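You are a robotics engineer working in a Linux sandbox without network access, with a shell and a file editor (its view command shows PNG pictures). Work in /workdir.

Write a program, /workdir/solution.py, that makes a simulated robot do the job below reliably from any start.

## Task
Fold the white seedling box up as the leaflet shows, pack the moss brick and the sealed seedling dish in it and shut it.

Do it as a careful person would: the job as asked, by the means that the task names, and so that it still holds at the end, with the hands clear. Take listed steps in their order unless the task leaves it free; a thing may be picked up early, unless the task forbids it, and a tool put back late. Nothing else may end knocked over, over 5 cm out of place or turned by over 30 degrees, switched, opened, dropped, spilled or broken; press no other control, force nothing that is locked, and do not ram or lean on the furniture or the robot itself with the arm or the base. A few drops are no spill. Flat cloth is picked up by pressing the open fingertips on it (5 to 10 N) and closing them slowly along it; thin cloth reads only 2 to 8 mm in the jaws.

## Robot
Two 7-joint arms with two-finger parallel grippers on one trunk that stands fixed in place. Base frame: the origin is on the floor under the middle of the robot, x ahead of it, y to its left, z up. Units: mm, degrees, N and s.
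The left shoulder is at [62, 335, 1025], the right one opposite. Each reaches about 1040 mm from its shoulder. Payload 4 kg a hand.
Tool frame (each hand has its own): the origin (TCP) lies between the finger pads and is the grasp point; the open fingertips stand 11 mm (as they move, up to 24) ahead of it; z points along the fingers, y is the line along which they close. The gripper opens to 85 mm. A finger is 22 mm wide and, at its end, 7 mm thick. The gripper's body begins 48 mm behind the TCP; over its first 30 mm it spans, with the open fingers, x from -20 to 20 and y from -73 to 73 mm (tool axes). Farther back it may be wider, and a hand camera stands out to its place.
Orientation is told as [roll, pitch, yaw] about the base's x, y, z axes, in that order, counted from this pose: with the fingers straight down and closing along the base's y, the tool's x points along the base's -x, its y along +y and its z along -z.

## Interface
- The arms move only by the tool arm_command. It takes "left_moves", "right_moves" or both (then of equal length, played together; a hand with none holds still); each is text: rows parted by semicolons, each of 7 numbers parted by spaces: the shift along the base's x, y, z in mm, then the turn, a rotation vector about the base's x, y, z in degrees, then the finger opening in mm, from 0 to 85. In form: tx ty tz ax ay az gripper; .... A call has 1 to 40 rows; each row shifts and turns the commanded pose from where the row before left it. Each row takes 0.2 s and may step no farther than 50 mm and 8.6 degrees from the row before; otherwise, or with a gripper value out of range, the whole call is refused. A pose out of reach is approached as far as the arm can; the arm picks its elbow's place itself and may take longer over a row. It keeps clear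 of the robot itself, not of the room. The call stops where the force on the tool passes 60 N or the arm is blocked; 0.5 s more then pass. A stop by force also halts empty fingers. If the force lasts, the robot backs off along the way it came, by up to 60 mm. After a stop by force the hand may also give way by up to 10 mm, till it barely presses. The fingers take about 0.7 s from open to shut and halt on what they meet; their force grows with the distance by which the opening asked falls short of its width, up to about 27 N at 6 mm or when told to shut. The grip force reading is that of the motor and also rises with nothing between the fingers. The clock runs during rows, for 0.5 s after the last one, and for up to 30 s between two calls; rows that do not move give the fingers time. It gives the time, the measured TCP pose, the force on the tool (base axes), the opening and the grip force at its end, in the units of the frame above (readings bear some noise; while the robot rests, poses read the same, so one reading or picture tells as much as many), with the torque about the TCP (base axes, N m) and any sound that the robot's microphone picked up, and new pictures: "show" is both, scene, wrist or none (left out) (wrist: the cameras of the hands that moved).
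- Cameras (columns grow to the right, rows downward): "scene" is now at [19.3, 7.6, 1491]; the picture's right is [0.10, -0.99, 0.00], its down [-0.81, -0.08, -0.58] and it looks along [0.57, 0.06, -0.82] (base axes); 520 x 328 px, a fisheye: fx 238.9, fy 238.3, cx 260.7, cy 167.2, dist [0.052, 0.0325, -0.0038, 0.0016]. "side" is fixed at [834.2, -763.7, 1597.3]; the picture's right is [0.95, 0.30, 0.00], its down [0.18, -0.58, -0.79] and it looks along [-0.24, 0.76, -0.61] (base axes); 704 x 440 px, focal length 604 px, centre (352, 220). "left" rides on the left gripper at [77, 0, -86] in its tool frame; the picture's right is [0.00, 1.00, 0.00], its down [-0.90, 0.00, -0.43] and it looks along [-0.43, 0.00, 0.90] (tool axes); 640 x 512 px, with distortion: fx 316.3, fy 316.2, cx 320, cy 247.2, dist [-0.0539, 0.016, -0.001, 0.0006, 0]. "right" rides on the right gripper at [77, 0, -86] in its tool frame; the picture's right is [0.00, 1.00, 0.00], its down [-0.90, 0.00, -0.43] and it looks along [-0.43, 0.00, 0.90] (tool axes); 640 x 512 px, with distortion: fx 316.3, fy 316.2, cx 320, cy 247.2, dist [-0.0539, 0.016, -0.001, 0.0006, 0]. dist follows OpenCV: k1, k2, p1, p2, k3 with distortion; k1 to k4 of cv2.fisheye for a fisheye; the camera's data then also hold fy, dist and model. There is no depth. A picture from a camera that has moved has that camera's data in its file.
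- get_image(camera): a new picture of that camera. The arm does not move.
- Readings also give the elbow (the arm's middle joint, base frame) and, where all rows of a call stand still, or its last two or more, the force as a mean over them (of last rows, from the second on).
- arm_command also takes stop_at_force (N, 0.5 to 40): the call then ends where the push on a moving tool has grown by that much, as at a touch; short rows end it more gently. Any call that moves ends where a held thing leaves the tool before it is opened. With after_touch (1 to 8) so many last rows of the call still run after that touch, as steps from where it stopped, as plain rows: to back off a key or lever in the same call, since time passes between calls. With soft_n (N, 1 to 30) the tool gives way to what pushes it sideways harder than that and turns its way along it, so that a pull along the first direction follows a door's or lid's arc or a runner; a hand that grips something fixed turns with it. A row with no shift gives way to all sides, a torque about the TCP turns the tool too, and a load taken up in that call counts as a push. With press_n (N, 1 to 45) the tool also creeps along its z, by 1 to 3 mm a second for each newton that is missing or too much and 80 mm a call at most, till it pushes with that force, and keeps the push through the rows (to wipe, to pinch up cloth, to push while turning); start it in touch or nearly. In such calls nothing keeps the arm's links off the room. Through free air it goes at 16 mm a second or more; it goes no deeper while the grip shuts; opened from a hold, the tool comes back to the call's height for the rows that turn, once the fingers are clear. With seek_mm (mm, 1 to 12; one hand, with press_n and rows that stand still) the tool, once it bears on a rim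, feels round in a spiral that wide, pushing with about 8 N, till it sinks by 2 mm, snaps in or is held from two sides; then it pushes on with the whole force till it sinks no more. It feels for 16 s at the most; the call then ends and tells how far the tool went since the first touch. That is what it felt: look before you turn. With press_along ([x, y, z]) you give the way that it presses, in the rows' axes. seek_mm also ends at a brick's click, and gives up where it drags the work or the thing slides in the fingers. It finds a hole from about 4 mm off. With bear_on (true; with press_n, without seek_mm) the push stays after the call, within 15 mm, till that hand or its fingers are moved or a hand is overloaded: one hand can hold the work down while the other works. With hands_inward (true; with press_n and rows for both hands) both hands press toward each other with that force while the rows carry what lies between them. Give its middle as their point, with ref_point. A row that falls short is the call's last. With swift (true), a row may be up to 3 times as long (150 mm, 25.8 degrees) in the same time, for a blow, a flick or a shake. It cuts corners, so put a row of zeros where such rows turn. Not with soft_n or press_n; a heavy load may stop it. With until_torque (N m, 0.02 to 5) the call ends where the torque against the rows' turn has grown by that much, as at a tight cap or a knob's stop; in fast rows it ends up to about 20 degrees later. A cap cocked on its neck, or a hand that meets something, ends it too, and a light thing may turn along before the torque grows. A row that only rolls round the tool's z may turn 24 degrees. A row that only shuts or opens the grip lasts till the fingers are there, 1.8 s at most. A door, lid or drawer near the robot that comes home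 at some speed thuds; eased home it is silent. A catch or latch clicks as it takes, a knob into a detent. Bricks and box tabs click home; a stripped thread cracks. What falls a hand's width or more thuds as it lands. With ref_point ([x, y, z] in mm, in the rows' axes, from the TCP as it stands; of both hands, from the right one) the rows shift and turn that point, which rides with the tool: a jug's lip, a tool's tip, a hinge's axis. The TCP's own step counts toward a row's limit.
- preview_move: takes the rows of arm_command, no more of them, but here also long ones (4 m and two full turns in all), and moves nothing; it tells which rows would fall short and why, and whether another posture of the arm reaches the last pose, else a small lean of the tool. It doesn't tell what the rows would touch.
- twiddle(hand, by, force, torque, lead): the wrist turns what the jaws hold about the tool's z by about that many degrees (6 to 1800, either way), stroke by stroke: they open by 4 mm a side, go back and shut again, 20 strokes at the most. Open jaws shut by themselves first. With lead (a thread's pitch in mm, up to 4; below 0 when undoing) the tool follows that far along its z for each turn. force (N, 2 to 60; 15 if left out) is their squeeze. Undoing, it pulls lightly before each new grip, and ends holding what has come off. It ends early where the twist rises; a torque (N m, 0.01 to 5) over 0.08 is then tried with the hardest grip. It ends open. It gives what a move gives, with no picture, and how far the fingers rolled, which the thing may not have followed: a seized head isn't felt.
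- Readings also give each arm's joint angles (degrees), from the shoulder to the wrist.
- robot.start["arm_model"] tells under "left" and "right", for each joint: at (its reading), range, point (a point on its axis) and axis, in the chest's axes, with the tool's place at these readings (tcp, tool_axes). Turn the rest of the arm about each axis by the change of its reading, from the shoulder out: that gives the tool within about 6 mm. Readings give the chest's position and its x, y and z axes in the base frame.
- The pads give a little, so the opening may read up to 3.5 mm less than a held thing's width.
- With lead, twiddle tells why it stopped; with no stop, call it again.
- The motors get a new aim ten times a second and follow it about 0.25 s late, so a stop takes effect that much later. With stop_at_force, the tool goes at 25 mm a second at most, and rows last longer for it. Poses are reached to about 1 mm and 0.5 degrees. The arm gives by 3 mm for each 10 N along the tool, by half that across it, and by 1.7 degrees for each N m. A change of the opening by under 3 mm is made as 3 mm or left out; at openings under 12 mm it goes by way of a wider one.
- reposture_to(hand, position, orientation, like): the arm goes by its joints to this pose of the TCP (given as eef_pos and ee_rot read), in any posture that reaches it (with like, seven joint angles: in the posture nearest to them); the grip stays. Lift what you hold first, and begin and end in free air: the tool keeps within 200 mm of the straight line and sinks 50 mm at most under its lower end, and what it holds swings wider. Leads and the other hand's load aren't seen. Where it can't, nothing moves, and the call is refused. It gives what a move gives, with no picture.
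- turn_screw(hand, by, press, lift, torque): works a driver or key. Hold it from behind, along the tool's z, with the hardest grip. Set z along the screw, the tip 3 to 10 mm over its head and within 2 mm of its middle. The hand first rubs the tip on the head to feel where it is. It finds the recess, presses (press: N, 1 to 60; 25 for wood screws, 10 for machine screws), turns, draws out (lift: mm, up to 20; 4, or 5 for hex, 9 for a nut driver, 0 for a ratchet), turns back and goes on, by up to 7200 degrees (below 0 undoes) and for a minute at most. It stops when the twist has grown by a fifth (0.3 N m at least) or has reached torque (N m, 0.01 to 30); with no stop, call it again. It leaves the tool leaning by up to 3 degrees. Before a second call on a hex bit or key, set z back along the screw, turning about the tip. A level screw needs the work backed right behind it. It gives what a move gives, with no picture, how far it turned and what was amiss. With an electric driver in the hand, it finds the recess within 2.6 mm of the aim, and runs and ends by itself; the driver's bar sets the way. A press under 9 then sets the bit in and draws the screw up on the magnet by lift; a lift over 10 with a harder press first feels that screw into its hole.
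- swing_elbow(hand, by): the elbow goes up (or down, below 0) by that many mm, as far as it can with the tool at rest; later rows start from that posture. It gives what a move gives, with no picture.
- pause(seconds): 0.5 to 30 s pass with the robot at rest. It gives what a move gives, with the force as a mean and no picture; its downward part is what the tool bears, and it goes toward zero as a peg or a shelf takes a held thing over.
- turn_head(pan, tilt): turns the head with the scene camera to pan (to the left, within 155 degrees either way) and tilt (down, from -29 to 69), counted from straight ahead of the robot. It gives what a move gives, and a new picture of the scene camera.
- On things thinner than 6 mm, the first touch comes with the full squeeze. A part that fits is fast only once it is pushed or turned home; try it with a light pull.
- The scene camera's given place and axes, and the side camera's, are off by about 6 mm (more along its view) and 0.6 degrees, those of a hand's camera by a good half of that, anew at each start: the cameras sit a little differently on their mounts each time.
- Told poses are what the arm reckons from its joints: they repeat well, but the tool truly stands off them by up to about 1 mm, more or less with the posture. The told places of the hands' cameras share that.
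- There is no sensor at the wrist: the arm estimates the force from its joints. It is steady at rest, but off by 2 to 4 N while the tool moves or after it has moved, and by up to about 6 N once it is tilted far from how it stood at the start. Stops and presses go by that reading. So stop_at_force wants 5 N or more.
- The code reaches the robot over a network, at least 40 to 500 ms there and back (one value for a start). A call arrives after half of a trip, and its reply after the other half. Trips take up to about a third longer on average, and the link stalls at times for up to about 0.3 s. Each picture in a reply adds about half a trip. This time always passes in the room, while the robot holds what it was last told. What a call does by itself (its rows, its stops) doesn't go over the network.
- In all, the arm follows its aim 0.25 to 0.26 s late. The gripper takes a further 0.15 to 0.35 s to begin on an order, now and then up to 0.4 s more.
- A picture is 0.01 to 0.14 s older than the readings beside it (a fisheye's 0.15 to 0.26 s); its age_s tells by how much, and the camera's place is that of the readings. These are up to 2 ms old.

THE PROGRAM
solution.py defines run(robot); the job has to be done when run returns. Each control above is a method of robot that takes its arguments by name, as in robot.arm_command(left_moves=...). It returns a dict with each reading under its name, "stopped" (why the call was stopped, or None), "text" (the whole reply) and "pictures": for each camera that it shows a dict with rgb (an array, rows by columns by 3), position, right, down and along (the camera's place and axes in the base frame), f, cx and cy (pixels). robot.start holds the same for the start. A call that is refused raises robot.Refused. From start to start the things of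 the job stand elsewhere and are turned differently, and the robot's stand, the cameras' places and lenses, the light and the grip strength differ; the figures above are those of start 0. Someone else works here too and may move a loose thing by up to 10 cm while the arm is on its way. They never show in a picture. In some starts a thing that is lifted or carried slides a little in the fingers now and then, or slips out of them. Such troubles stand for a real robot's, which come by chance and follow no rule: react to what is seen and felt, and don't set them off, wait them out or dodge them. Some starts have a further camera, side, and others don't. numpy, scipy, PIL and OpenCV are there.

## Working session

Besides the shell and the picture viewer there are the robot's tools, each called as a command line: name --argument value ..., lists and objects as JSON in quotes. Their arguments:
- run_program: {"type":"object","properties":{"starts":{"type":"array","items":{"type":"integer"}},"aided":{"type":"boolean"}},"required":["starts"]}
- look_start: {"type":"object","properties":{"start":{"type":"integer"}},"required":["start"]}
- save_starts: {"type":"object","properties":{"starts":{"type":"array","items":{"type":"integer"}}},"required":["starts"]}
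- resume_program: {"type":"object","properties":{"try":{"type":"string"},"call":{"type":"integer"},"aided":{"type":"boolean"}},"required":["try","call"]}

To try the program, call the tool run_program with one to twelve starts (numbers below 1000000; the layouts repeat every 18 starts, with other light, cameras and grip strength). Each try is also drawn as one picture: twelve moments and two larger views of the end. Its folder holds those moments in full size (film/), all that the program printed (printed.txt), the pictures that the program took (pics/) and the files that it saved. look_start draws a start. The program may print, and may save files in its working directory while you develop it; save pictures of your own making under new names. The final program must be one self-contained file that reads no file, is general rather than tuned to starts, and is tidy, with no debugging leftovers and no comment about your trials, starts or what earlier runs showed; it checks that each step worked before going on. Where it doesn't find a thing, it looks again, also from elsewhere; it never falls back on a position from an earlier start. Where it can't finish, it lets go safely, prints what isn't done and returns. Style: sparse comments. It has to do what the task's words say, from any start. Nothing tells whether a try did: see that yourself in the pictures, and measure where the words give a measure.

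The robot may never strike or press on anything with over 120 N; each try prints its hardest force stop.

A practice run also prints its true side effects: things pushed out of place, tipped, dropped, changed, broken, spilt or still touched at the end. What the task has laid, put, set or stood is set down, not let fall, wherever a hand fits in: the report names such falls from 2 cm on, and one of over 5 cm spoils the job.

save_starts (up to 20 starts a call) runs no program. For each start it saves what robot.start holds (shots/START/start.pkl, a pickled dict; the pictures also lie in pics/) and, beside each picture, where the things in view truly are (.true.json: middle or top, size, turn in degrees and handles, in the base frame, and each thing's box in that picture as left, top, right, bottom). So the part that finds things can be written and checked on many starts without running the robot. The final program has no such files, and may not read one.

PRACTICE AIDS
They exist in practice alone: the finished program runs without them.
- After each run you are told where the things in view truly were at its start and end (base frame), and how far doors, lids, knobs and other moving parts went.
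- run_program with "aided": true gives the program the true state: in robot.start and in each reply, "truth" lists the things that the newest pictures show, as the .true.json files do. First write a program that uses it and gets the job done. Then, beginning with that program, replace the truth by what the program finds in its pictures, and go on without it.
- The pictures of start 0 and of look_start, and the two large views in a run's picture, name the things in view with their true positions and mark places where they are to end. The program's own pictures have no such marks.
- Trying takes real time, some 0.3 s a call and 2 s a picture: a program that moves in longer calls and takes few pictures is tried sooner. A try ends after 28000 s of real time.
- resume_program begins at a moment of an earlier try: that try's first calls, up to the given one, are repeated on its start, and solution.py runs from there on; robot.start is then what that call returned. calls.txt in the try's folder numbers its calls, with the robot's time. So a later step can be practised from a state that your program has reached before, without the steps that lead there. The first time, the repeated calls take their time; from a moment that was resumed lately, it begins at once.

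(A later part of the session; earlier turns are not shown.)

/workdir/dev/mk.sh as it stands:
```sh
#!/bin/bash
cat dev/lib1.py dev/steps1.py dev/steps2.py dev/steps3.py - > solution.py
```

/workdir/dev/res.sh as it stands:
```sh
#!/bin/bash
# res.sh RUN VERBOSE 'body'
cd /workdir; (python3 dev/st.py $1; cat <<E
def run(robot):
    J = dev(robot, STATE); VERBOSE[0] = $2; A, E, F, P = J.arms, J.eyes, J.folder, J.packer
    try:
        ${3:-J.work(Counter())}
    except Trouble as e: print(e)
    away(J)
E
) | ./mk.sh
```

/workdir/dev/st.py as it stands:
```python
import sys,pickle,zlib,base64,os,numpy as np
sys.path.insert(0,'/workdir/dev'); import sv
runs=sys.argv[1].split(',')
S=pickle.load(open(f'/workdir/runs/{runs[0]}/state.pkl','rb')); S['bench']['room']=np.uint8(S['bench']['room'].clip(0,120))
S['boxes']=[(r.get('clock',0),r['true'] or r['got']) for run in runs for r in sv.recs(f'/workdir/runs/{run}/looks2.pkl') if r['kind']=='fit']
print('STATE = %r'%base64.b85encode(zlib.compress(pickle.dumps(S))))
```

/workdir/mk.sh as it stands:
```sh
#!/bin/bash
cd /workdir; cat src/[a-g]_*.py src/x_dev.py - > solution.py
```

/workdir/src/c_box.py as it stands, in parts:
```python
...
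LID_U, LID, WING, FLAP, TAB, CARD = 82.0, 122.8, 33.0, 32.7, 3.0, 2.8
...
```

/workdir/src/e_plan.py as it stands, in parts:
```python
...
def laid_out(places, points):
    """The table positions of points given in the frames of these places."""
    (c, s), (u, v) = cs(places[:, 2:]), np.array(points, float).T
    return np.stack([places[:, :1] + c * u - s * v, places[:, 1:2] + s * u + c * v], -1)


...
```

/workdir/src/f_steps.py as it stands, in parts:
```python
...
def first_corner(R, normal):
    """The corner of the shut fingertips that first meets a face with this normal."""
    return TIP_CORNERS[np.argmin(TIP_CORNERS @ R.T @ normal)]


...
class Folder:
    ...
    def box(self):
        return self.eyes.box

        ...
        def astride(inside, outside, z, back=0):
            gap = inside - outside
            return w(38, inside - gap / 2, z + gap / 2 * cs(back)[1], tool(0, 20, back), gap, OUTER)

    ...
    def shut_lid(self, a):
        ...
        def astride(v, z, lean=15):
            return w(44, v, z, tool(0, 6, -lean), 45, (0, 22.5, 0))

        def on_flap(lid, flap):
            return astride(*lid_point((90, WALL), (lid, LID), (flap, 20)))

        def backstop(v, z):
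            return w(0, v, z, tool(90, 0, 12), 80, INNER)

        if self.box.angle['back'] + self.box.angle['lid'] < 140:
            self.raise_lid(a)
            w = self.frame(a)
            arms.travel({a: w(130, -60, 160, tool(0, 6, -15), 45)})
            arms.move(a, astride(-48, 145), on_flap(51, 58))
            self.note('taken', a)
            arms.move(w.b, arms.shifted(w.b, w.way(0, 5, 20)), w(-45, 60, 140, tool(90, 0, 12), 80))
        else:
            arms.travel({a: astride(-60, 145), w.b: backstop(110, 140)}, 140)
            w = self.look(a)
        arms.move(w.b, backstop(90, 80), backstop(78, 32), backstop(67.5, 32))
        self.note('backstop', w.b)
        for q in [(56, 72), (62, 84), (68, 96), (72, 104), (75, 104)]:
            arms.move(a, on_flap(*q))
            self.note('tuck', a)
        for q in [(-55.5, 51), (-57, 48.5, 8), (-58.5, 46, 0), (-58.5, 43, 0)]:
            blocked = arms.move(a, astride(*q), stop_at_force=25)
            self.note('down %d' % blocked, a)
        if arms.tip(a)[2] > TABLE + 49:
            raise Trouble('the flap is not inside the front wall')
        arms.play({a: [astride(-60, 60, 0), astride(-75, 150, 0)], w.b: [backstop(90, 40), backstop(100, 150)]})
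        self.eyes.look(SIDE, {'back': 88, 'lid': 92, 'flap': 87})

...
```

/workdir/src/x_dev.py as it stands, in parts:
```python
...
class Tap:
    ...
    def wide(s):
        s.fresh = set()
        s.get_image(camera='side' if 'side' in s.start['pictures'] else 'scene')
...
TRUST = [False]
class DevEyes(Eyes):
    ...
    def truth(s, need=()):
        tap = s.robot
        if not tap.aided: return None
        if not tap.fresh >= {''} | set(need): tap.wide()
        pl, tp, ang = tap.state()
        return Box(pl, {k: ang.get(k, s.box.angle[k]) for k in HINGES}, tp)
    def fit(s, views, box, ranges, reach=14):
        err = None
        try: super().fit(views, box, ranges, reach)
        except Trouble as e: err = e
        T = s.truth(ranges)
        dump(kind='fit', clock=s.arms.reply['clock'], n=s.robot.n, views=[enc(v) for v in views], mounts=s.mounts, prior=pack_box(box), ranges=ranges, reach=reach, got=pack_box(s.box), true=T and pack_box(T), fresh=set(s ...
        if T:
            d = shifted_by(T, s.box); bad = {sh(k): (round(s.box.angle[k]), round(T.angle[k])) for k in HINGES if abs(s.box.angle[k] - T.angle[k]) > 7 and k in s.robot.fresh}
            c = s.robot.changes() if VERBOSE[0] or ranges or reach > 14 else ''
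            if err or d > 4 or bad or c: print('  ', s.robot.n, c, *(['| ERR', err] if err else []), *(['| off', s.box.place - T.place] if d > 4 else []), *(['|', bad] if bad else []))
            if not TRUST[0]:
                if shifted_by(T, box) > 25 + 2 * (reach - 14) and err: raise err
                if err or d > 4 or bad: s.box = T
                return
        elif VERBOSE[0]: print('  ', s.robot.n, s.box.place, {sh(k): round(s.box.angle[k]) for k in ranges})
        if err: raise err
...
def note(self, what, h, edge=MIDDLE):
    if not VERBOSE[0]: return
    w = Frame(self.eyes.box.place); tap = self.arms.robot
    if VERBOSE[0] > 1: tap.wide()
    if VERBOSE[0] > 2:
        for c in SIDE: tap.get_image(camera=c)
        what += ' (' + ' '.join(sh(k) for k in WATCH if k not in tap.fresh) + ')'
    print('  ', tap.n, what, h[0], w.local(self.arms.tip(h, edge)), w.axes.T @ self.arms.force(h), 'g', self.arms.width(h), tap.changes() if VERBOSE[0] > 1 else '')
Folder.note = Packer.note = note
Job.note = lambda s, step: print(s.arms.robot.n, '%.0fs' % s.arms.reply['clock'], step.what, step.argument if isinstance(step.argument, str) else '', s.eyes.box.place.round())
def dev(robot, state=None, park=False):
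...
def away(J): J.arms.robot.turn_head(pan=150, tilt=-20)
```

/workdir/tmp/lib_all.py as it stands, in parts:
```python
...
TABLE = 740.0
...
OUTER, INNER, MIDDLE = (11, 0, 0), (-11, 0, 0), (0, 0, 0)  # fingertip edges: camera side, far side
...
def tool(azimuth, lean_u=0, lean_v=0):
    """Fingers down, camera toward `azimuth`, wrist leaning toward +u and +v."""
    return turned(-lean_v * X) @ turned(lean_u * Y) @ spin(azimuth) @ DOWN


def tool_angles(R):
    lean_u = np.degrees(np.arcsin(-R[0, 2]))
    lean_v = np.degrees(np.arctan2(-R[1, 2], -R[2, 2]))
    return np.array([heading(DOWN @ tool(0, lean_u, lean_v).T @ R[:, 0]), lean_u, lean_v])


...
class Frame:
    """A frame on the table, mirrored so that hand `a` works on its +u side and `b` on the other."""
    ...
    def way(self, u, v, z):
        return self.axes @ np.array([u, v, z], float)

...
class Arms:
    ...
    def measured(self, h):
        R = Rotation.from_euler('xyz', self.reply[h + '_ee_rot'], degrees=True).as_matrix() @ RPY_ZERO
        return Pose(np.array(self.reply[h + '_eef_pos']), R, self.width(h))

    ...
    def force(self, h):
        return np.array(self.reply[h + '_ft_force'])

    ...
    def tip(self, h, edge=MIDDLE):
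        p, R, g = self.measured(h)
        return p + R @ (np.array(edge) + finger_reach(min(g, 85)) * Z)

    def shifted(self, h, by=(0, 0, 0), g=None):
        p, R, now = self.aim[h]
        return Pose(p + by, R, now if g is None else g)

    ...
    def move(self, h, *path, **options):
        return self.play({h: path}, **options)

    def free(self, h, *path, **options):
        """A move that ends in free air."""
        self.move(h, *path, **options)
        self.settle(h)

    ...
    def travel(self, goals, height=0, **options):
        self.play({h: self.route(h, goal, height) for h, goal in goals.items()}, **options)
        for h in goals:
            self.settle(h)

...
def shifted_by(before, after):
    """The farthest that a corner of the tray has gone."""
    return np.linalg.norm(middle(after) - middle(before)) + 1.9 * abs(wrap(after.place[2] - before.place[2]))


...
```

resume_program --try "runs/084_start13" --call 266 --aided true

```text
start 13: the program ran to its end; ended at 897 s after 158 calls; force stops 0; side effects: none; picture: runs/089_start13/film.png
truly, at the start (base frame, mm): white seedling box middle [478.0, 129.0, 741.0], turned -78.0 degrees; moss brick middle [712.0, -54.0, 748.0], turned 27.0 degrees; white seedling box inside top [479.0, 129.0, 743.0], turned -78.0 degrees; sealed seedling dish middle [546.0, -74.0, 748.0], turned 115.0 degrees; white seedling box right side middle [500.0, 24.0, 741.0], turned to 0.0 degrees (shut 90.0, open 0.0); red vent plug middle [728.0, -170.0, 750.0], turned 135.0 degrees; white seedling box right front ear middle [413.0, 6.0, 741.0], turned to -0.0 degrees (shut 90.0, open 0.0); white seedling box left side middle [456.0, 234.0, 741.0], turned to 0.0 degrees (shut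 90.0, open 0.0); white seedling box right back ear middle [584.0, 42.0, 741.0], turned to 0.0 degrees (shut 90.0, open 0.0); white seedling box left back ear middle [541.0, 251.0, 741.0], turned to 0.0 degrees (shut 90.0, open 0.0); white seedling box left front ear middle [369.0, 216.0, 741.0], turned to -0.0 degrees (shut 90.0, open 0.0); white seedling box back wall middle [563.0, 147.0, 741.0], turned to -0.0 degrees (shut 90.0, open 0.0); red vent plug middle [774.0, -216.0, 750.0], turned 135.0 degrees; white seedling box left lid wing middle [626.0, 259.0, 741.0], turned to 0.0 degrees (shut 90.0, open 0.0); white seedling box front wall middle [392.0, 111.0, 741.0], turned to -0.0 degrees (shut 90.0, open 0.0); white seedling box right lid wing middle [666.0, 69.0, 741.0], turned to 0.0 degrees (shut 90.0, open 0.0)
truly, at the end (base frame, mm): white seedling box middle [493.0, 106.0, 741.0], turned -60.0 degrees; moss brick middle [477.0, 138.0, 751.0], turned -60.0 degrees; white seedling box inside top [495.0, 107.0, 743.0], turned -60.0 degrees; sealed seedling dish middle [518.0, 70.0, 751.0], turned 120.0 degrees; white seedling box left lid wing middle [512.0, 212.0, 835.0], turned to 89.7 degrees (shut 90.0, open 0.0); white seedling box lid flap middle [548.0, 138.0, 905.0], turned to 48.4 degrees (shut 90.0, open 0.0); white seedling box left side middle [450.0, 182.0, 762.0], turned to 88.8 degrees (shut 90.0, open 0.0); white seedling box lid middle [566.0, 149.0, 835.0], turned to 45.6 degrees (shut 90.0, open 0.0); white seedling box left back ear middle [517.0, 194.0, 762.0], turned to 86.3 degrees (shut 90.0, open 0.0); white seedling box back wall middle [562.0, 146.0, 758.0], turned to 51.6 degrees (shut 90.0, open 0.0); white seedling box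 wall top middle [438.0, 75.0, 783.0], turned to 87.3 degrees (shut 90.0, open 0.0); white seedling box right lid wing middle [594.0, 70.0, 835.0], turned to 88.9 degrees (shut 90.0, open 0.0); white seedling box front wall middle [435.0, 73.0, 762.0], turned to 89.3 degrees (shut 90.0, open 0.0)
truly, parts that move: white seedling box right side turns from 90 (shut) to 0 (open) degrees: 0 at the start, 0 to 89.1 on the way, 89 at the end; white seedling box right front ear turns from 90 (shut) to 0 (open) degrees: -0 at the start, -0 to 89.5 on the way, 89.5 at the end; white seedling box left side turns from 90 (shut) to 0 (open) degrees: 0 at the start, 0 to 88.9 on the way, 88.8 at the end; white seedling box right back ear turns from 90 (shut) to 0 (open) degrees: 0 at the start, 0 to 90 on the way, 85.9 at the end; white seedling box left back ear turns from 90 (shut) to 0 (open) degrees: 0 at the start, 0 to 90.1 on the way, 86.3 at the end; white seedling box left front ear turns from 90 (shut) to 0 (open) degrees: -0 at the start, -0 to 89.5 on the way, 89.5 at the end; white seedling box back wall turns from 90 (shut) to 0 (open) degrees: -0 at the start, -0 to 90.6 on the way, 51.6 at the end; white seedling box left lid wing turns from 90 (shut) to 0 (open) degrees: 0 at the start, 0 to 89.9 on the way, 89.7 at the end
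11 526s pack the moss brick  [512. 122. -60.]
   right 27.0 120.12298086016455 -10
   14 moss brick [713.5 -52.5  26. ] 0.76 off [1.5 1.5] -1 z 8
   20 moss brick [707.5 -52.5 132. ] -0.01 off [ 39.5 -71.5] -71 z 8
   32 moss brick [668.   19.5  22. ] 0.67 off [0.  0.5] -1 z 8
Setback: the moss brick was not where it had been
   50 @509,121,-60 BAC 34 FLA 45 FRO 89 INN 92 lbe 86 lfe 90 ls 89 lw 90 rbe 85 rfe 90 rs 89 rw 89 TOP 87 | {'INN': (103, 92)}
50 627s pack the moss brick  [509. 121. -60.]
   left 22.0 -60.0 -10
   53 moss brick [669.5  21.   22. ] 0.78 off [1.5 2. ] -1 z 8
   63 moss brick [494.9 152.3 120. ] 0.67 off [ 1.9 -0.7] 0 z 11
63 661s pack the seedling dish  [510. 121. -60.]
   left 295.0 -60.07941860207728 0
   66 seedling dish [549.  -72.5   0. ] 0.60 off [3.  1.5] 65 z 8
   76 seedling dish [540.   88.9   0. ] 0.48 off [7.  3.9] 60 z 11
76 687s shut the lid right [510. 121. -60.]
   86 seated 3.2 l [-45.   -7.2 140.8] [-0.1  2.2 -0.2] g 0.0 BAC 91 lbe 90 LID 37 rbe 90
   90 50 l [-44.6 -25.9 123.1] [0.1 0.2 1.5] g 0.0 LID 49
   93 taken r [ 44.3 -27.3 122.2] [-0.4 -2.1  2.7] g 44.8 @512,121,-59 FLA 51 LID 51
   96 backstop l [-0.6 79.2 31. ] [ 0.9  3.8 -1.2] g 80.4 FLA 55
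   98 tuck r [ 44.5 -31.9 107.5] [ 1.4 -2.7  2.9] g 45.2 FLA 65 LID 56
   100 tuck r [ 44.9 -34.7  92.1] [ 1.  -3.   3.6] g 45.2 FLA 75 LID 62
   102 tuck r [ 44.5 -35.2  76.8] [ 1.7 -3.6  3.2] g 45.6 FLA 82 LID 68
   104 tuck r [ 44.5 -34.2  67.9] [ 1.7 -5.5  4.2] g 45.6 FLA 88 LID 72
   106 tuck r [ 44.5 -34.6  61.6] [ 2.  -5.9  4.1] g 45.6 LID 75
   108 down 0 r [ 44.4 -35.1  61. ] [ 1.7 -4.8  6. ] g 45.6 
   110 down 0 r [ 44.1 -32.8  61.8] [ 1.2 -5.7 12.2] g 47.6 BAC 85 FLA 83 LID 80
   112 down 0 r [ 43.9 -29.9  63.2] [ 2.1 -4.  21. ] g 50.0 
   114 down 0 r [ 43.9 -29.9  63.3] [ 1.8 -3.8 25.6] g 50.0 
Setback: the flap is not inside the front wall
  STOP 116 stopped in row 3 (right hand): the held thing left the tool; the commanded pose is now the
   134 @493,106,-60 BAC 52 FLA 48 lbe 86 LID 46 rbe 86 | ERR the box is not as expected | off [18.3 15.8  0.1] | {'LID': (30, 46)}
Setback: the box is not as expected
   152  | ERR the box is not as expected | off [18.3 15.8  0.1] | {'LID': (30, 46)}
Setback: the box is not as expected
Not done: shut the lid
```

```bash
cd /workdir; python3 - <<'E'
s=open('src/f_steps.py').read()
s=s.replace('''        for q in [(56, 72), (62, 84), (68, 96), (72, 104), (75, 104)]:
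''','''        for q in [(56, 76), (62, 92), (68, 108), (72, 120), (75, 120)]:  # the arms give by some 15 degrees of the flap
''')
s=s.replace("[(-55.5, 51), (-57, 48.5, 8), (-58.5, 46, 0), (-58.5, 43, 0)]","[(-51, 50), (-54, 48, 8), (-58, 46, 0), (-59, 43, 0)]")
open('src/f_steps.py','w').write(s)
E
grep -n " 68[5-9]\." runs/089_start13/calls.txt; dev/res.sh 089_start13 2
```

```text
340:340 685.6 s arm_command
341:341 686.9 s arm_command
342:342 687.0 s get_image
```

resume_program --try "runs/089_start13" --call 342 --aided true

```text
start 13: the program ran to its end; ended at 745 s after 43 calls; force stops 0; side effects: none; picture: runs/090_start13/film.png
truly, at the start (base frame, mm): white seedling box middle [478.0, 129.0, 741.0], turned -78.0 degrees; moss brick middle [712.0, -54.0, 748.0], turned 27.0 degrees; white seedling box inside top [479.0, 129.0, 743.0], turned -78.0 degrees; sealed seedling dish middle [546.0, -74.0, 748.0], turned 115.0 degrees; white seedling box right side middle [500.0, 24.0, 741.0], turned to 0.0 degrees (shut 90.0, open 0.0); red vent plug middle [728.0, -170.0, 750.0], turned 135.0 degrees; white seedling box right front ear middle [413.0, 6.0, 741.0], turned to -0.0 degrees (shut 90.0, open 0.0); white seedling box left side middle [456.0, 234.0, 741.0], turned to 0.0 degrees (shut 90.0, open 0.0); white seedling box right back ear middle [584.0, 42.0, 741.0], turned to 0.0 degrees (shut 90.0, open 0.0); white seedling box left back ear middle [541.0, 251.0, 741.0], turned to 0.0 degrees (shut 90.0, open 0.0); white seedling box left front ear middle [369.0, 216.0, 741.0], turned to -0.0 degrees (shut 90.0, open 0.0); white seedling box back wall middle [563.0, 147.0, 741.0], turned to -0.0 degrees (shut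 90.0, open 0.0); red vent plug middle [774.0, -216.0, 750.0], turned 135.0 degrees; white seedling box left lid wing middle [626.0, 259.0, 741.0], turned to 0.0 degrees (shut 90.0, open 0.0); white seedling box front wall middle [392.0, 111.0, 741.0], turned to -0.0 degrees (shut 90.0, open 0.0); white seedling box right lid wing middle [666.0, 69.0, 741.0], turned to 0.0 degrees (shut 90.0, open 0.0)
truly, at the end (base frame, mm): white seedling box middle [507.0, 121.0, 741.0], turned -59.0 degrees; moss brick middle [490.0, 153.0, 751.0], turned -59.0 degrees; white seedling box inside top [509.0, 122.0, 743.0], turned -59.0 degrees; sealed seedling dish middle [531.0, 86.0, 751.0], turned 121.0 degrees; white seedling box wall top middle [453.0, 88.0, 783.0], turned to 87.1 degrees (shut 90.0, open 0.0); white seedling box back wall middle [565.0, 157.0, 762.0], turned to 86.8 degrees (shut 90.0, open 0.0); white seedling box lid middle [513.0, 125.0, 783.0], turned to 92.8 degrees (shut 90.0, open 0.0); white seedling box right front ear middle [485.0, 36.0, 762.0], turned to 89.5 degrees (shut 90.0, open 0.0); white seedling box lid flap middle [460.0, 93.0, 767.0], turned to 86.4 degrees (shut 90.0, open 0.0); white seedling box inner wall middle [456.0, 90.0, 763.0], turned to 91.9 degrees (shut 90.0, open 0.0); white seedling box front wall middle [450.0, 87.0, 762.0], turned to 89.2 degrees (shut 90.0, open 0.0); white seedling box right lid wing middle [554.0, 53.0, 768.0], turned to 88.3 degrees (shut 90.0, open 0.0); white seedling box right back ear middle [595.0, 100.0, 762.0], turned to 89.2 degrees (shut 90.0, open 0.0); white seedling box right side middle [552.0, 47.0, 762.0], turned to 89.1 degrees (shut 90.0, open 0.0); white seedling box left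 back ear middle [528.0, 209.0, 762.0], turned to 89.3 degrees (shut 90.0, open 0.0); white seedling box left lid wing middle [468.0, 194.0, 768.0], turned to 89.0 degrees (shut 90.0, open 0.0)
truly, parts that move: white seedling box right side turns from 90 (shut) to 0 (open) degrees: 0 at the start, 0 to 89.1 on the way, 89.1 at the end; white seedling box right front ear turns from 90 (shut) to 0 (open) degrees: -0 at the start, -0 to 89.5 on the way, 89.5 at the end; white seedling box left side turns from 90 (shut) to 0 (open) degrees: 0 at the start, 0 to 88.9 on the way, 88.9 at the end; white seedling box right back ear turns from 90 (shut) to 0 (open) degrees: 0 at the start, 0 to 90 on the way, 89.2 at the end; white seedling box left back ear turns from 90 (shut) to 0 (open) degrees: 0 at the start, 0 to 90 on the way, 89.3 at the end; white seedling box left front ear turns from 90 (shut) to 0 (open) degrees: -0 at the start, -0 to 89.5 on the way, 89.5 at the end; white seedling box back wall turns from 90 (shut) to 0 (open) degrees: -0 at the start, -0 to 90.6 on the way, 86.8 at the end; white seedling box left lid wing turns from 90 (shut) to 0 (open) degrees: 0 at the start, 0 to 89.9 on the way, 89 at the end
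1 687s shut the lid right [509. 121. -60.]
   5 @509,121,-60 BAC 34 FLA 45 FRO 89 INN 92 lbe 86 lfe 90 ls 89 lw 90 rbe 85 rfe 90 rs 89 rw 89 TOP 87
   11 seated 3.2 l [-44.7  -6.7 140.7] [0.5 0.2 1.9] g 0.0 BAC 91 lbe 90 LID 37 rbe 90
   15 50 l [-44.3 -25.2 122.6] [1.5 1.2 1.9] g 0.0 LID 49
   18 taken r [ 43.7 -27.5 121.2] [ 0.9 -1.7  2.7] g 44.8 @511,123,-58 FLA 51 LID 52
   21 backstop l [-0.  79.  30.6] [ 1.8  2.7 -1.4] g 80.4 FLA 53
   23 tuck r [ 44.2 -30.1 105.1] [ 2.6 -3.6  4.1] g 45.2 FLA 69 LID 56
   25 tuck r [ 44.2 -31.9  90.1] [ 1.3 -3.6  2.2] g 45.6 FLA 79 LID 63
   27 tuck r [ 44.6 -31.   75.3] [ 0.8 -4.   3.8] g 45.6 BAC 88 FLA 88 LID 71
   29 tuck r [ 44.6 -28.8  66.7] [ 2.3 -6.8  4.2] g 46.0 FLA 95 LID 76
   31 tuck r [ 44.7 -29.8  60.2] [ 0.9 -4.6  2.4] g 45.6 LID 79
   33 down 0 r [ 44.6 -31.7  56.2] [ 2.8 -3.6  4.1] g 46.0 FLA 93
   35 down 0 r [ 44.7 -32.1  54.7] [ 1.  -3.9  5.2] g 45.6 @509,123,-58 BAC 86 FLA 90 LID 84
   37 down 0 r [ 44.6 -35.6  47.5] [ 2.  -0.3  4.5] g 44.8 @507,122,-58 FLA 88 LID 91
   39 down 0 r [ 44.2 -36.   45.3] [ 2.2 -1.3  6.1] g 44.8 
   42  | {'FLA': (67, 86)}
```

```bash
cd /workdir; python3 - <<'E'
s=open('src/f_steps.py').read()
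a=s.index("        for q in [(56, 76), (62, 92)"); b=s.index("        if arms.tip(a)[2] > TABLE + 49")
s=s[:a]+'''        give, inward = 0, w.way(0, 1, 0)
        for q in [(56, 72), (62, 86), (66, 99), (69, 107), (69, 107), (72, 105), (75, 103)]:
            pose = on_flap(*q)
            arms.move(a, pose._replace(p=pose.p + give * inward))
            give = min(12, give + (pose.p - arms.measured(a).p + arms.measured(w.b).p - backstop(67.5, 32).p) @ inward)
            self.note('tuck %.1f' % give, a)
        arms.move(a, astride(give - 55, 49), astride(give / 2 - 57, 48, 8), astride(-58, 46, 0), astride(-59, 43, 0), stop_at_force=25)
        self.note('down', a)
'''+s[b:]
s=s.replace("(lid, LID), (flap, 20)))","(lid, LID), (flap, 22)))").replace("on_flap(51, 58))","on_flap(51, 55))")
open('src/f_steps.py','w').write(s)
E
dev/res.sh 089_start13 2
```

```text
(no output)
```

resume_program --try "runs/089_start13" --call 342 --aided true

```text
start 13: the program ran to its end; ended at 742 s after 41 calls; force stops 0; side effects: none; picture: runs/091_start13/film.png
truly, at the start (base frame, mm): white seedling box middle [478.0, 129.0, 741.0], turned -78.0 degrees; moss brick middle [712.0, -54.0, 748.0], turned 27.0 degrees; white seedling box inside top [479.0, 129.0, 743.0], turned -78.0 degrees; sealed seedling dish middle [546.0, -74.0, 748.0], turned 115.0 degrees; white seedling box right side middle [500.0, 24.0, 741.0], turned to 0.0 degrees (shut 90.0, open 0.0); red vent plug middle [728.0, -170.0, 750.0], turned 135.0 degrees; white seedling box right front ear middle [413.0, 6.0, 741.0], turned to -0.0 degrees (shut 90.0, open 0.0); white seedling box left side middle [456.0, 234.0, 741.0], turned to 0.0 degrees (shut 90.0, open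 0.0); white seedling box right back ear middle [584.0, 42.0, 741.0], turned to 0.0 degrees (shut 90.0, open 0.0); white seedling box left back ear middle [541.0, 251.0, 741.0], turned to 0.0 degrees (shut 90.0, open 0.0); white seedling box left front ear middle [369.0, 216.0, 741.0], turned to -0.0 degrees (shut 90.0, open 0.0); white seedling box back wall middle [563.0, 147.0, 741.0], turned to -0.0 degrees (shut 90.0, open 0.0); red vent plug middle [774.0, -216.0, 750.0], turned 135.0 degrees; white seedling box left lid wing middle [626.0, 259.0, 741.0], turned to 0.0 degrees (shut 90.0, open 0.0); white seedling box front wall middle [392.0, 111.0, 741.0], turned to -0.0 degrees (shut 90.0, open 0.0); white seedling box right lid wing middle [666.0, 69.0, 741.0], turned to 0.0 degrees (shut 90.0, open 0.0)
truly, at the end (base frame, mm): white seedling box middle [507.0, 122.0, 741.0], turned -59.0 degrees; moss brick middle [490.0, 153.0, 751.0], turned -59.0 degrees; white seedling box inside top [508.0, 123.0, 743.0], turned -59.0 degrees; sealed seedling dish middle [531.0, 87.0, 751.0], turned 121.0 degrees; white seedling box wall top middle [452.0, 89.0, 783.0], turned to 87.2 degrees (shut 90.0, open 0.0); white seedling box back wall middle [565.0, 157.0, 762.0], turned to 86.9 degrees (shut 90.0, open 0.0); white seedling box lid middle [513.0, 126.0, 783.0], turned to 92.8 degrees (shut 90.0, open 0.0); white seedling box lid flap middle [459.0, 93.0, 767.0], turned to 86.4 degrees (shut 90.0, open 0.0); white seedling box inner wall middle [455.0, 91.0, 763.0], turned to 91.8 degrees (shut 90.0, open 0.0); white seedling box right lid wing middle [553.0, 54.0, 768.0], turned to 88.9 degrees (shut 90.0, open 0.0); white seedling box front wall middle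 [449.0, 87.0, 762.0], turned to 89.2 degrees (shut 90.0, open 0.0); white seedling box right back ear middle [594.0, 100.0, 762.0], turned to 89.2 degrees (shut 90.0, open 0.0); white seedling box right side middle [551.0, 47.0, 762.0], turned to 89.0 degrees (shut 90.0, open 0.0); white seedling box left back ear middle [528.0, 209.0, 762.0], turned to 89.3 degrees (shut 90.0, open 0.0); white seedling box left lid wing middle [468.0, 195.0, 768.0], turned to 89.7 degrees (shut 90.0, open 0.0); white seedling box left side middle [462.0, 196.0, 762.0], turned to 88.9 degrees (shut 90.0, open 0.0)
truly, parts that move: white seedling box right side turns from 90 (shut) to 0 (open) degrees: 0 at the start, 0 to 89 on the way, 89 at the end; white seedling box right front ear turns from 90 (shut) to 0 (open) degrees: -0 at the start, -0 to 89.5 on the way, 89.5 at the end; white seedling box left side turns from 90 (shut) to 0 (open) degrees: 0 at the start, 0 to 88.9 on the way, 88.9 at the end; white seedling box right back ear turns from 90 (shut) to 0 (open) degrees: 0 at the start, 0 to 90.1 on the way, 89.2 at the end; white seedling box left back ear turns from 90 (shut) to 0 (open) degrees: 0 at the start, 0 to 90.1 on the way, 89.3 at the end; white seedling box left front ear turns from 90 (shut) to 0 (open) degrees: -0 at the start, -0 to -0 on the way, -0 at the end; white seedling box back wall turns from 90 (shut) to 0 (open) degrees: -0 at the start, -0 to 90.6 on the way, 86.9 at the end; white seedling box left lid wing turns from 90 (shut) to 0 (open) degrees: 0 at the start, 0 to 89.9 on the way, 89.7 at the end
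1 687s shut the lid right [509. 121. -60.]
   5 @509,121,-60 BAC 34 FLA 45 FRO 89 INN 92 lbe 86 ls 89 lw 90 rbe 85 rfe 90 rs 89 rw 89 TOP 87
   11 seated 3.2 l [-44.8  -6.6 140.6] [1.8 1.5 3. ] g 0.0 @507,122,-59 BAC 91 lbe 90 LID 37 rbe 90
   15 50 l [-45.1 -25.2 123.1] [1.2 1.3 2.1] g 0.0 LID 49
   18 taken r [ 43.8 -29.7 121. ] [ 0.9 -3.1  2.4] g 44.8 @509,124,-59 FLA 54 LID 51
   21 backstop l [-0.4 78.7 30.7] [-0.2  2.8 -0.2] g 80.4 
   23 tuck 1.7 r [ 44.3 -32.9 105.1] [ 2.6 -3.   4.6] g 45.2 FLA 67 LID 56
   25 tuck 2.3 r [ 44.3 -32.8  88.6] [ 1.1 -3.2  3.2] g 45.6 FLA 81 LID 63
   27 tuck 3.6 r [ 44.4 -30.8  77.3] [ 0.6 -4.9  3.3] g 45.6 BAC 88 FLA 91 LID 68
   29 tuck 4.5 r [ 44.4 -28.3  70.5] [ 2.  -5.3  3.6] g 45.6 FLA 100 LID 72
   31 tuck 5.3 r [ 44.5 -28.1  70.4] [ 2.2 -5.2  3.6] g 45.6 
   33 tuck 4.2 r [ 44.3 -28.   64.2] [ 1.9 -4.6  2.4] g 45.6 FLA 104 LID 74
   35 tuck 3.9 r [ 44.4 -30.1  58.6] [ 1.5 -5.5  4.1] g 46.4 FLA 100 LID 77
   37 down r [ 44.6 -35.9  45.1] [1.  0.9 5.7] g 44.8 @507,122,-59 FLA 87 LID 93
   40  | {'FLA': (61, 86)}
```

```bash
cd /workdir; python3 - <<'E'
s=open('src/x_dev.py').read()
s=s.replace("if shifted_by(T, box) > 25 + 2 * (reach - 14) and err: raise err","if shifted_by(T, box) > 25 + 2 * (reach - 14) and err and len(ranges) < 10: raise err")
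s=s.replace("Job.note = lambda s, step: print(s.arms.robot.n, '%.0fs' % s.arms.reply['clock'], step.what, step.argument if isinstance(step.argument, str) else '', s.eyes.box.place.round())",
"Job.note = lambda s, step: print(s.arms.robot.n, step.action.__name__, step.argument[0] if isinstance(step.argument, str) else '')")
open('src/x_dev.py','w').write(s)
E
cat > dev/full.sh <<'F'
#!/bin/bash
cd /workdir; ./mk.sh <<E
def run(robot):
    TRUST[0] = ${1:-False}; J = dev(robot); J.run(); ${2:-pass}
E
F
chmod +x dev/full.sh; dev/full.sh
```

```text
(no output)
```

run_program --starts '[19]' --aided true

```text
start 19: the program ran to its end; ended at 322 s after 119 calls; force stops 0; side effects: none; picture: runs/092_start19/film.png
truly, at the start (base frame, mm): white seedling box middle [604.0, 85.0, 741.0], turned 77.0 degrees; moss brick middle [793.0, -36.0, 748.0], turned -151.0 degrees; white seedling box inside top [602.0, 86.0, 743.0], turned 77.0 degrees; sealed seedling dish middle [669.0, -187.0, 748.0], turned -65.0 degrees; white seedling box right lid wing middle [457.0, 218.0, 741.0], turned to 0.0 degrees (shut 90.0, open 0.0); white seedling box lid middle [438.0, 122.0, 741.0], turned to -0.0 degrees (shut 90.0, open 0.0); white seedling box lid flap middle [363.0, 139.0, 741.0], turned to 0.0 degrees (shut 90.0, open 0.0); white seedling box back wall middle [518.0, 104.0, 741.0], turned to -0.0 degrees (shut 90.0, open 0.0); white seedling box right back ear middle [542.0, 209.0, 741.0], turned to 0.0 degrees (shut 90.0, open 0.0); white seedling box left lid wing middle [415.0, 28.0, 741.0], turned to 0.0 degrees (shut 90.0, open 0.0); white seedling box left back ear middle [496.0, 0.0, 741.0], turned to 0.0 degrees (shut 90.0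, open 0.0); white seedling box right side middle [627.0, 190.0, 741.0], turned to 0.0 degrees (shut 90.0, open 0.0); white seedling box left side middle [580.0, -19.0, 741.0], turned to 0.0 degrees (shut 90.0, open 0.0); white seedling box front wall middle [689.0, 66.0, 741.0], turned to -0.0 degrees (shut 90.0, open 0.0); white seedling box right front ear middle [714.0, 170.0, 741.0], turned to -0.0 degrees (shut 90.0, open 0.0); red vent plug middle [764.0, -205.0, 750.0], turned 135.0 degrees
truly, at the end (base frame, mm): white seedling box middle [606.0, 85.0, 741.0], turned 76.0 degrees; moss brick middle [793.0, -36.0, 748.0], turned -151.0 degrees; white seedling box inside top [605.0, 85.0, 743.0], turned 76.0 degrees; sealed seedling dish middle [669.0, -187.0, 748.0], turned -65.0 degrees; white seedling box right lid wing middle [463.0, 221.0, 742.0], turned to 0.0 degrees (shut 90.0, open 0.0); white seedling box right back ear middle [548.0, 209.0, 742.0], turned to 0.1 degrees (shut 90.0, open 0.0); white seedling box lid flap middle [367.0, 145.0, 742.0], turned to 0.0 degrees (shut 90.0, open 0.0); white seedling box lid middle [442.0, 126.0, 742.0], turned to -0.0 degrees (shut 90.0, open 0.0); white seedling box right side middle [632.0, 188.0, 742.0], turned to 0.1 degrees (shut 90.0, open 0.0); white seedling box back wall middle [522.0, 106.0, 742.0], turned to 0.0 degrees (shut 90.0, open 0.0)
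truly, parts that move: white seedling box right lid wing turns from 90 (shut) to 0 (open) degrees: 0 at the start, 0 to 0 on the way, 0 at the end; white seedling box lid turns from 90 (shut) to 0 (open) degrees: -0 at the start, -0.1 to 0.1 on the way, -0 at the end; white seedling box lid flap turns from 90 (shut) to 0 (open) degrees: 0 at the start, 0 to 0 on the way, 0 at the end; white seedling box back wall turns from 90 (shut) to 0 (open) degrees: -0 at the start, -0 to 0.1 on the way, 0 at the end; white seedling box right back ear turns from 90 (shut) to 0 (open) degrees: 0 at the start, 0 to 0.1 on the way, 0.1 at the end; white seedling box left lid wing turns from 90 (shut) to 0 (open) degrees: 0 at the start, 0 to 0 on the way, 0 at the end; white seedling box left back ear turns from 90 (shut) to 0 (open) degrees: 0 at the start, 0 to 0.1 on the way, 0.1 at the end; white seedling box right side turns from 90 (shut) to 0 (open) degrees: 0 at the start, 0 to 0.1 on the way, 0.1 at the end
survey [603.6  84.6  77. ] [-0.4 -0.4  0. ] [-3. -4.] [-7. -1.]
   29 @605,85,77  | ERR the box is not as expected | off [-12.8 -28.8 -38.9]
Setback: the box is not as expected
   57  | ERR the box is not as expected | off [-12.1 -28.9 -39.3]
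Setback: the box is not as expected
   85  | ERR the box is not as expected | off [-12.8 -21.6 -38.6]
Setback: the box is not as expected
   114  | ERR the box is not as expected | off [-12.4 -21.5 -38.8]
Setback: the box is not as expected
Not done: fold up the right side, fold up the left side, fold in the right ears, fold in the left ears, raise the front wall, lock the front wall, raise the back wall, fold in the right wing, fold in the left wing, fold in the flap, pack the moss brick, pack the seedling dish, shut the lid
```

```bash
cd /workdir; for d in runs/*start19 runs/*start22 runs/*start23 runs/*start24 runs/*start20; do echo "== $d $(wc -l < $d/calls.txt)"; head -c 500 $d/printed.txt | head -8; done 2>/dev/null | cut -c1-170 | head -120; grep -n "def slide" -A28 dev/steps*.py | cut -c1-170 | head -70
```

```text
== runs/065_start19 4
Traceback (most recent call last):
  File "solution.py", line 912, in run
    for c in ('scene', 'left', 'right'): snap(c)
                                         ~~~~^^^
== runs/066_start19 20
45.5 [13, 29] {'right_joint angles', 'left_grip_width', 'chest axes', 'right_ft_force', 'right_gripper_force', 'chest position', 'right_grip_width', 'left_joint angles', 
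== runs/092_start19 119
survey [603.6  84.6  77. ] [-0.4 -0.4  0. ] [-3. -4.] [-7. -1.]
   29 @605,85,77  | ERR the box is not as expected | off [-12.8 -28.8 -38.9]
Setback: the box is not as expected
   57  | ERR the box is not as expected | off [-12.1 -28.9 -39.3]
Setback: the box is not as expected
   85  | ERR the box is not as expected | off [-12.8 -21.6 -38.6]
Setback: the box is not as expected
   114  | ERR the box is not as expected | off [-12.4 -21.5 -38.8]
== runs/065_start22 5
Traceback (most recent call last):
  File "solution.py", line 912, in run
    for c in ('scene', 'left', 'right'): snap(c)
                                         ~~~~^^^
== runs/067_start22 21
57.9 [22, 26]
== runs/065_start23 4
Traceback (most recent call last):
  File "solution.py", line 912, in run
    for c in ('scene', 'left', 'right'): snap(c)
                                         ~~~~^^^
== runs/065_start24 5
Traceback (most recent call last):
  File "solution.py", line 912, in run
    for c in ('scene', 'left', 'right'): snap(c)
                                         ~~~~^^^
== runs/067_start24 21
53.5 [27, 34]
== runs/065_start20 4
Traceback (most recent call last):
  File "solution.py", line 912, in run
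    for c in ('scene', 'left', 'right'): snap(c)
                                         ~~~~^^^
== runs/067_start20 21
61.5 [30, 20]
```

```bash
cd /workdir; ls runs | sed 's/_start/:/' | tr '\n' ' '; echo; grep -l -i "slide\|drag" runs/*/printed.txt runs/*/solution.py 2>/dev/null | head -20; ls runs/060*; sed -n 18,32p runs/092_start19/calls.txt
```

```text
002:0 003:0 004:13 005:13 006:13 007:13 008:13 009:13 010:13 011:13 012:13 013:13 014:13 015:13 016:13 017:13 018:13 019:13 020:13 021:13 022:13 023:13 024:13 025:13 026:13 027:13 028:13 029:13 030:13 031:13 032:13 033:13 034:13 035:13 036:13 037:13 038:13 039:13 040:13 041:13 042:13 043:13 044:13 045:13 046:13 047:13 048:13 049:13 050:13 051:13 052:13 053:13 054:13 055:13 056:13 057:13 058:13 059:13 060:13 061:13 062:13 063:13 064:13 065:12 065:16 065:19 065:20 065:22 065:23 065:24 065:27 065:29 065:33 065:35 065:7 066:19 067:12 067:16 067:20 067:22 067:24 067:29 067:33 067:7 068:13 069:13 070:13 071:13 072:13 073:13 074:13 075:13 076:13 077:13 078:13 079:13 080:13 081:13 082:13 083:13 084:13 085:13 086:13 087:13 088:13 089:13 090:13 091:13 092:19 
runs/058_start13/printed.txt
runs/082_start13/printed.txt
runs/057_start13/solution.py
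runs/058_start13/solution.py
runs/059_start13/solution.py
runs/060_start13/solution.py
runs/061_start13/solution.py
runs/062_start13/solution.py
runs/063_start13/solution.py
runs/064_start13/solution.py
runs/065_start12/solution.py
runs/065_start16/solution.py
runs/065_start19/solution.py
runs/065_start20/solution.py
runs/065_start22/solution.py
runs/065_start23/solution.py
runs/065_start24/solution.py
runs/065_start27/solution.py
runs/065_start29/solution.py
runs/065_start33/solution.py
calls.txt
film
film.png
looks.pkl
pics
printed.txt
solution.py
18 52.4 s arm_command
19 69.8 s arm_command
20 69.8 s get_image
21 69.9 s get_image
22 71.2 s arm_command
23 72.9 s arm_command
24 74.0 s arm_command
25 75.8 s arm_command
26 80.8 s arm_command
27 82.3 s arm_command
28 82.3 s get_image
29 82.4 s get_image
30 84.8 s arm_command
31 85.8 s arm_command
32 87.5 s arm_command
```

View /workdir/runs/092_start19/film.png

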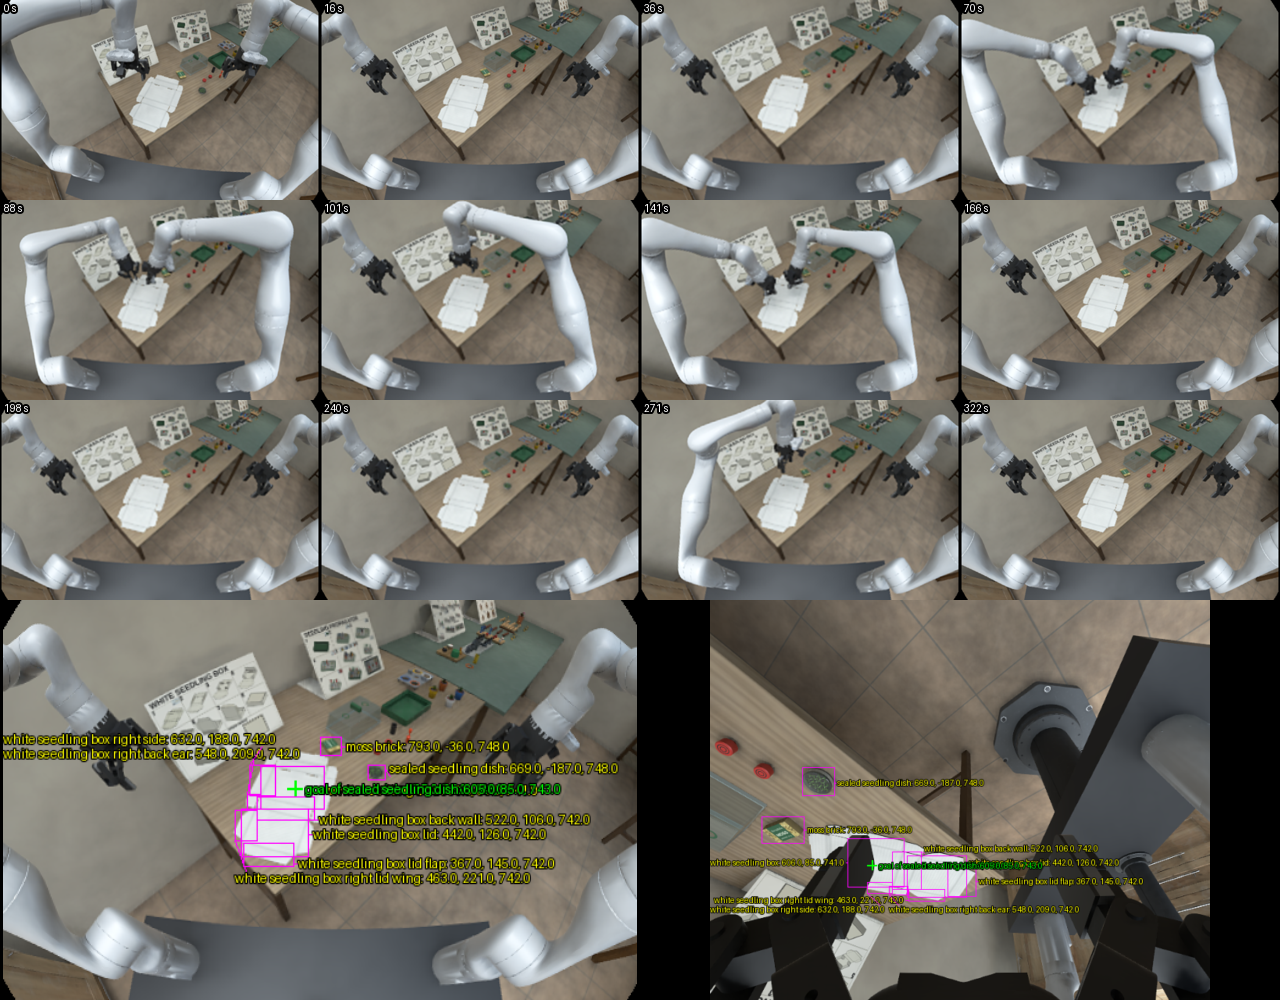

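```bash
cd /workdir; cat > tmp/fr.py <<'E'
def run(robot):
    J = dev(robot); A = J.arms; E = J.eyes; h = 'left'
    def trial(R, g, f, d):
        A.robot.wide(); p0 = E.truth().place.copy(); c = laid_out(p0[None], [(0, 54)])[0, 0]
        def at(k, z): return Frame((*c + d * k, -90), h)(0, 0, z, R, g, first_corner(R, Z) if g == 0 else MIDDLE)
        A.travel({h: at(0, 40)}, 40)
        A.move(h, at(0, 15)); A.move(h, at(0, -8), stop_at_force=6)
        A.move(h, *[A.aim[h]] * 4, press_n=f, press_along=[0, 0, -1])
        A.move(h, A.shifted(h, np.r_[d, 0]), press_n=f, press_along=[0, 0, -1], step=5)
        F = A.force(h)
        A.free(h, A.shifted(h, 30 * Z)); A.travel({h: at(1, 150)._replace(p=at(1, 150).p + [0, 150, 0])})
        A.robot.wide(); p1 = E.truth().place
        print(tool_angles(R).round(), g, f, d, laid_out(p1[None], [(0, 54)])[0, 0] - c, p1[2] - p0[2], F)
    X2 = np.array([-40., 0])
    trial(tool(35, 19), 0, 15, X2)
    trial(tool(0), 0, 15, -X2)
    trial(tool(0), 40, 10, X2)
    trial(tool(0), 80, 10, -X2)
    trial(tool(0, 19), 0, 15, X2)
    trial(tool(0, 19), 40, 10, -X2)
    trial(tool(0, 40), 0, 10, X2)
    trial(tool(90, 19), 0, 15, -X2)
    away(J)
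E
./mk.sh < tmp/fr.py
```

```text
(no output)
```

resume_program --try "runs/092_start19" --call 18 --aided true

```text
start 19: the program ran to its end; ended at 152 s after 74 calls; force stops 0; side effects: none; picture: runs/093_start19/film.png
truly, at the start (base frame, mm): white seedling box middle [604.0, 85.0, 741.0], turned 77.0 degrees; moss brick middle [793.0, -36.0, 748.0], turned -151.0 degrees; white seedling box inside top [602.0, 86.0, 743.0], turned 77.0 degrees; sealed seedling dish middle [669.0, -187.0, 748.0], turned -65.0 degrees; white seedling box right lid wing middle [457.0, 218.0, 741.0], turned to 0.0 degrees (shut 90.0, open 0.0); white seedling box lid middle [438.0, 122.0, 741.0], turned to -0.0 degrees (shut 90.0, open 0.0); white seedling box lid flap middle [363.0, 139.0, 741.0], turned to 0.0 degrees (shut 90.0, open 0.0); white seedling box back wall middle [518.0, 104.0, 741.0], turned to -0.0 degrees (shut 90.0, open 0.0); white seedling box right back ear middle [542.0, 209.0, 741.0], turned to 0.0 degrees (shut 90.0, open 0.0); white seedling box left lid wing middle [415.0, 28.0, 741.0], turned to 0.0 degrees (shut 90.0, open 0.0); white seedling box left back ear middle [496.0, 0.0, 741.0], turned to 0.0 degrees (shut 90.0, open 0.0); white seedling box right side middle [627.0, 190.0, 741.0], turned to 0.0 degrees (shut 90.0, open 0.0); white seedling box left side middle [580.0, -19.0, 741.0], turned to 0.0 degrees (shut 90.0, open 0.0); white seedling box front wall middle [689.0, 66.0, 741.0], turned to -0.0 degrees (shut 90.0, open 0.0); white seedling box right front ear middle [714.0, 170.0, 741.0], turned to -0.0 degrees (shut 90.0, open 0.0); red vent plug middle [764.0, -205.0, 750.0], turned 135.0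 degrees
truly, at the end (base frame, mm): white seedling box middle [617.0, 75.0, 741.0], turned 77.0 degrees; moss brick middle [793.0, -36.0, 748.0], turned -151.0 degrees; white seedling box inside top [615.0, 75.0, 743.0], turned 77.0 degrees; sealed seedling dish middle [669.0, -187.0, 748.0], turned -65.0 degrees; white seedling box right back ear middle [557.0, 199.0, 742.0], turned to 0.9 degrees (shut 90.0, open 0.0); white seedling box right lid wing middle [472.0, 209.0, 742.0], turned to 0.2 degrees (shut 90.0, open 0.0); white seedling box right side middle [641.0, 179.0, 742.0], turned to 0.5 degrees (shut 90.0, open 0.0); white seedling box back wall middle [532.0, 95.0, 742.0], turned to 0.0 degrees (shut 90.0, open 0.0); white seedling box lid middle [452.0, 114.0, 742.0], turned to -0.0 degrees (shut 90.0, open 0.0); white seedling box right front ear middle [728.0, 159.0, 742.0], turned to -0.0 degrees (shut 90.0, open 0.0); white seedling box lid flap middle [376.0, 131.0, 742.0], turned to -0.0 degrees (shut 90.0, open 0.0); white seedling box front wall middle [702.0, 55.0, 742.0], turned to 0.1 degrees (shut 90.0, open 0.0); box leaflet middle [831.0, 360.0, 873.0], turned -45.0 degrees; white seedling box wall top middle [725.0, 49.0, 742.0], turned to -0.0 degrees (shut 90.0, open 0.0); white seedling box left back ear middle [508.0, -9.0, 742.0], turned to 0.4 degrees (shut 90.0, open 0.0); white seedling box left lid wing middle [427.0, 20.0, 742.0], turned to 0.5 degrees (shut 90.0, open 0.0)
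truly, parts that move: white seedling box right lid wing turns from 90 (shut) to 0 (open) degrees: 0 at the start, 0 to 0.2 on the way, 0.2 at the end; white seedling box lid turns from 90 (shut) to 0 (open) degrees: -0 at the start, -0.1 to -0 on the way, -0 at the end; white seedling box lid flap turns from 90 (shut) to 0 (open) degrees: 0 at the start, 0 to 0 on the way, -0 at the end; white seedling box back wall turns from 90 (shut) to 0 (open) degrees: -0 at the start, -0 to 0.1 on the way, 0 at the end; white seedling box right back ear turns from 90 (shut) to 0 (open) degrees: 0 at the start, 0 to 0.9 on the way, 0.9 at the end; white seedling box left lid wing turns from 90 (shut) to 0 (open) degrees: 0 at the start, 0 to 0.5 on the way, 0.5 at the end; white seedling box left back ear turns from 90 (shut) to 0 (open) degrees: 0 at the start, 0 to 0.4 on the way, 0.4 at the end; white seedling box right side turns from 90 (shut) to 0 (open) degrees: 0 at the start, 0 to 0.5 on the way, 0.5 at the end
[35. 19. -0.] 0 15 [-40.   0.] [-30.2  -1.9] 1.0 [ 8.2 -2.  14.8]
[ 0. -0. -0.] 0 15 [40. -0.] [36.2 -1.1] -1.0 [-5.7 -1.2 14.9]
[ 0. -0. -0.] 40 10 [-40.   0.] [-20.   0.] 0.0 [ 5.2 -2.3  7.9]
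  STOP 34 stopped in row 1 (left hand): the held thing left the tool; the commanded pose is now the 
[ 0. -0. -0.] 80 10 [40. -0.] [24. -1.] 0.0 [-3.1 -1.4  9.3]
[ 0. 19. -0.] 0 15 [-40.   0.] [-28.  -1.] 0.0 [ 7.3 -1.1 14.8]
[ 0. 19. -0.] 40 10 [40. -0.] [25.2 -1.1] -1.0 [-2.2 -2.3  8.1]
[ 0. 40. -0.] 0 10 [-40.   0.] [-26.2  -1.9] 1.0 [ 7.3 -1.3 10.3]
[90. 19. -0.] 0 15 [40. -0.] [32. -2.] 0.0 [-5.3 -0.1 14.9]
```

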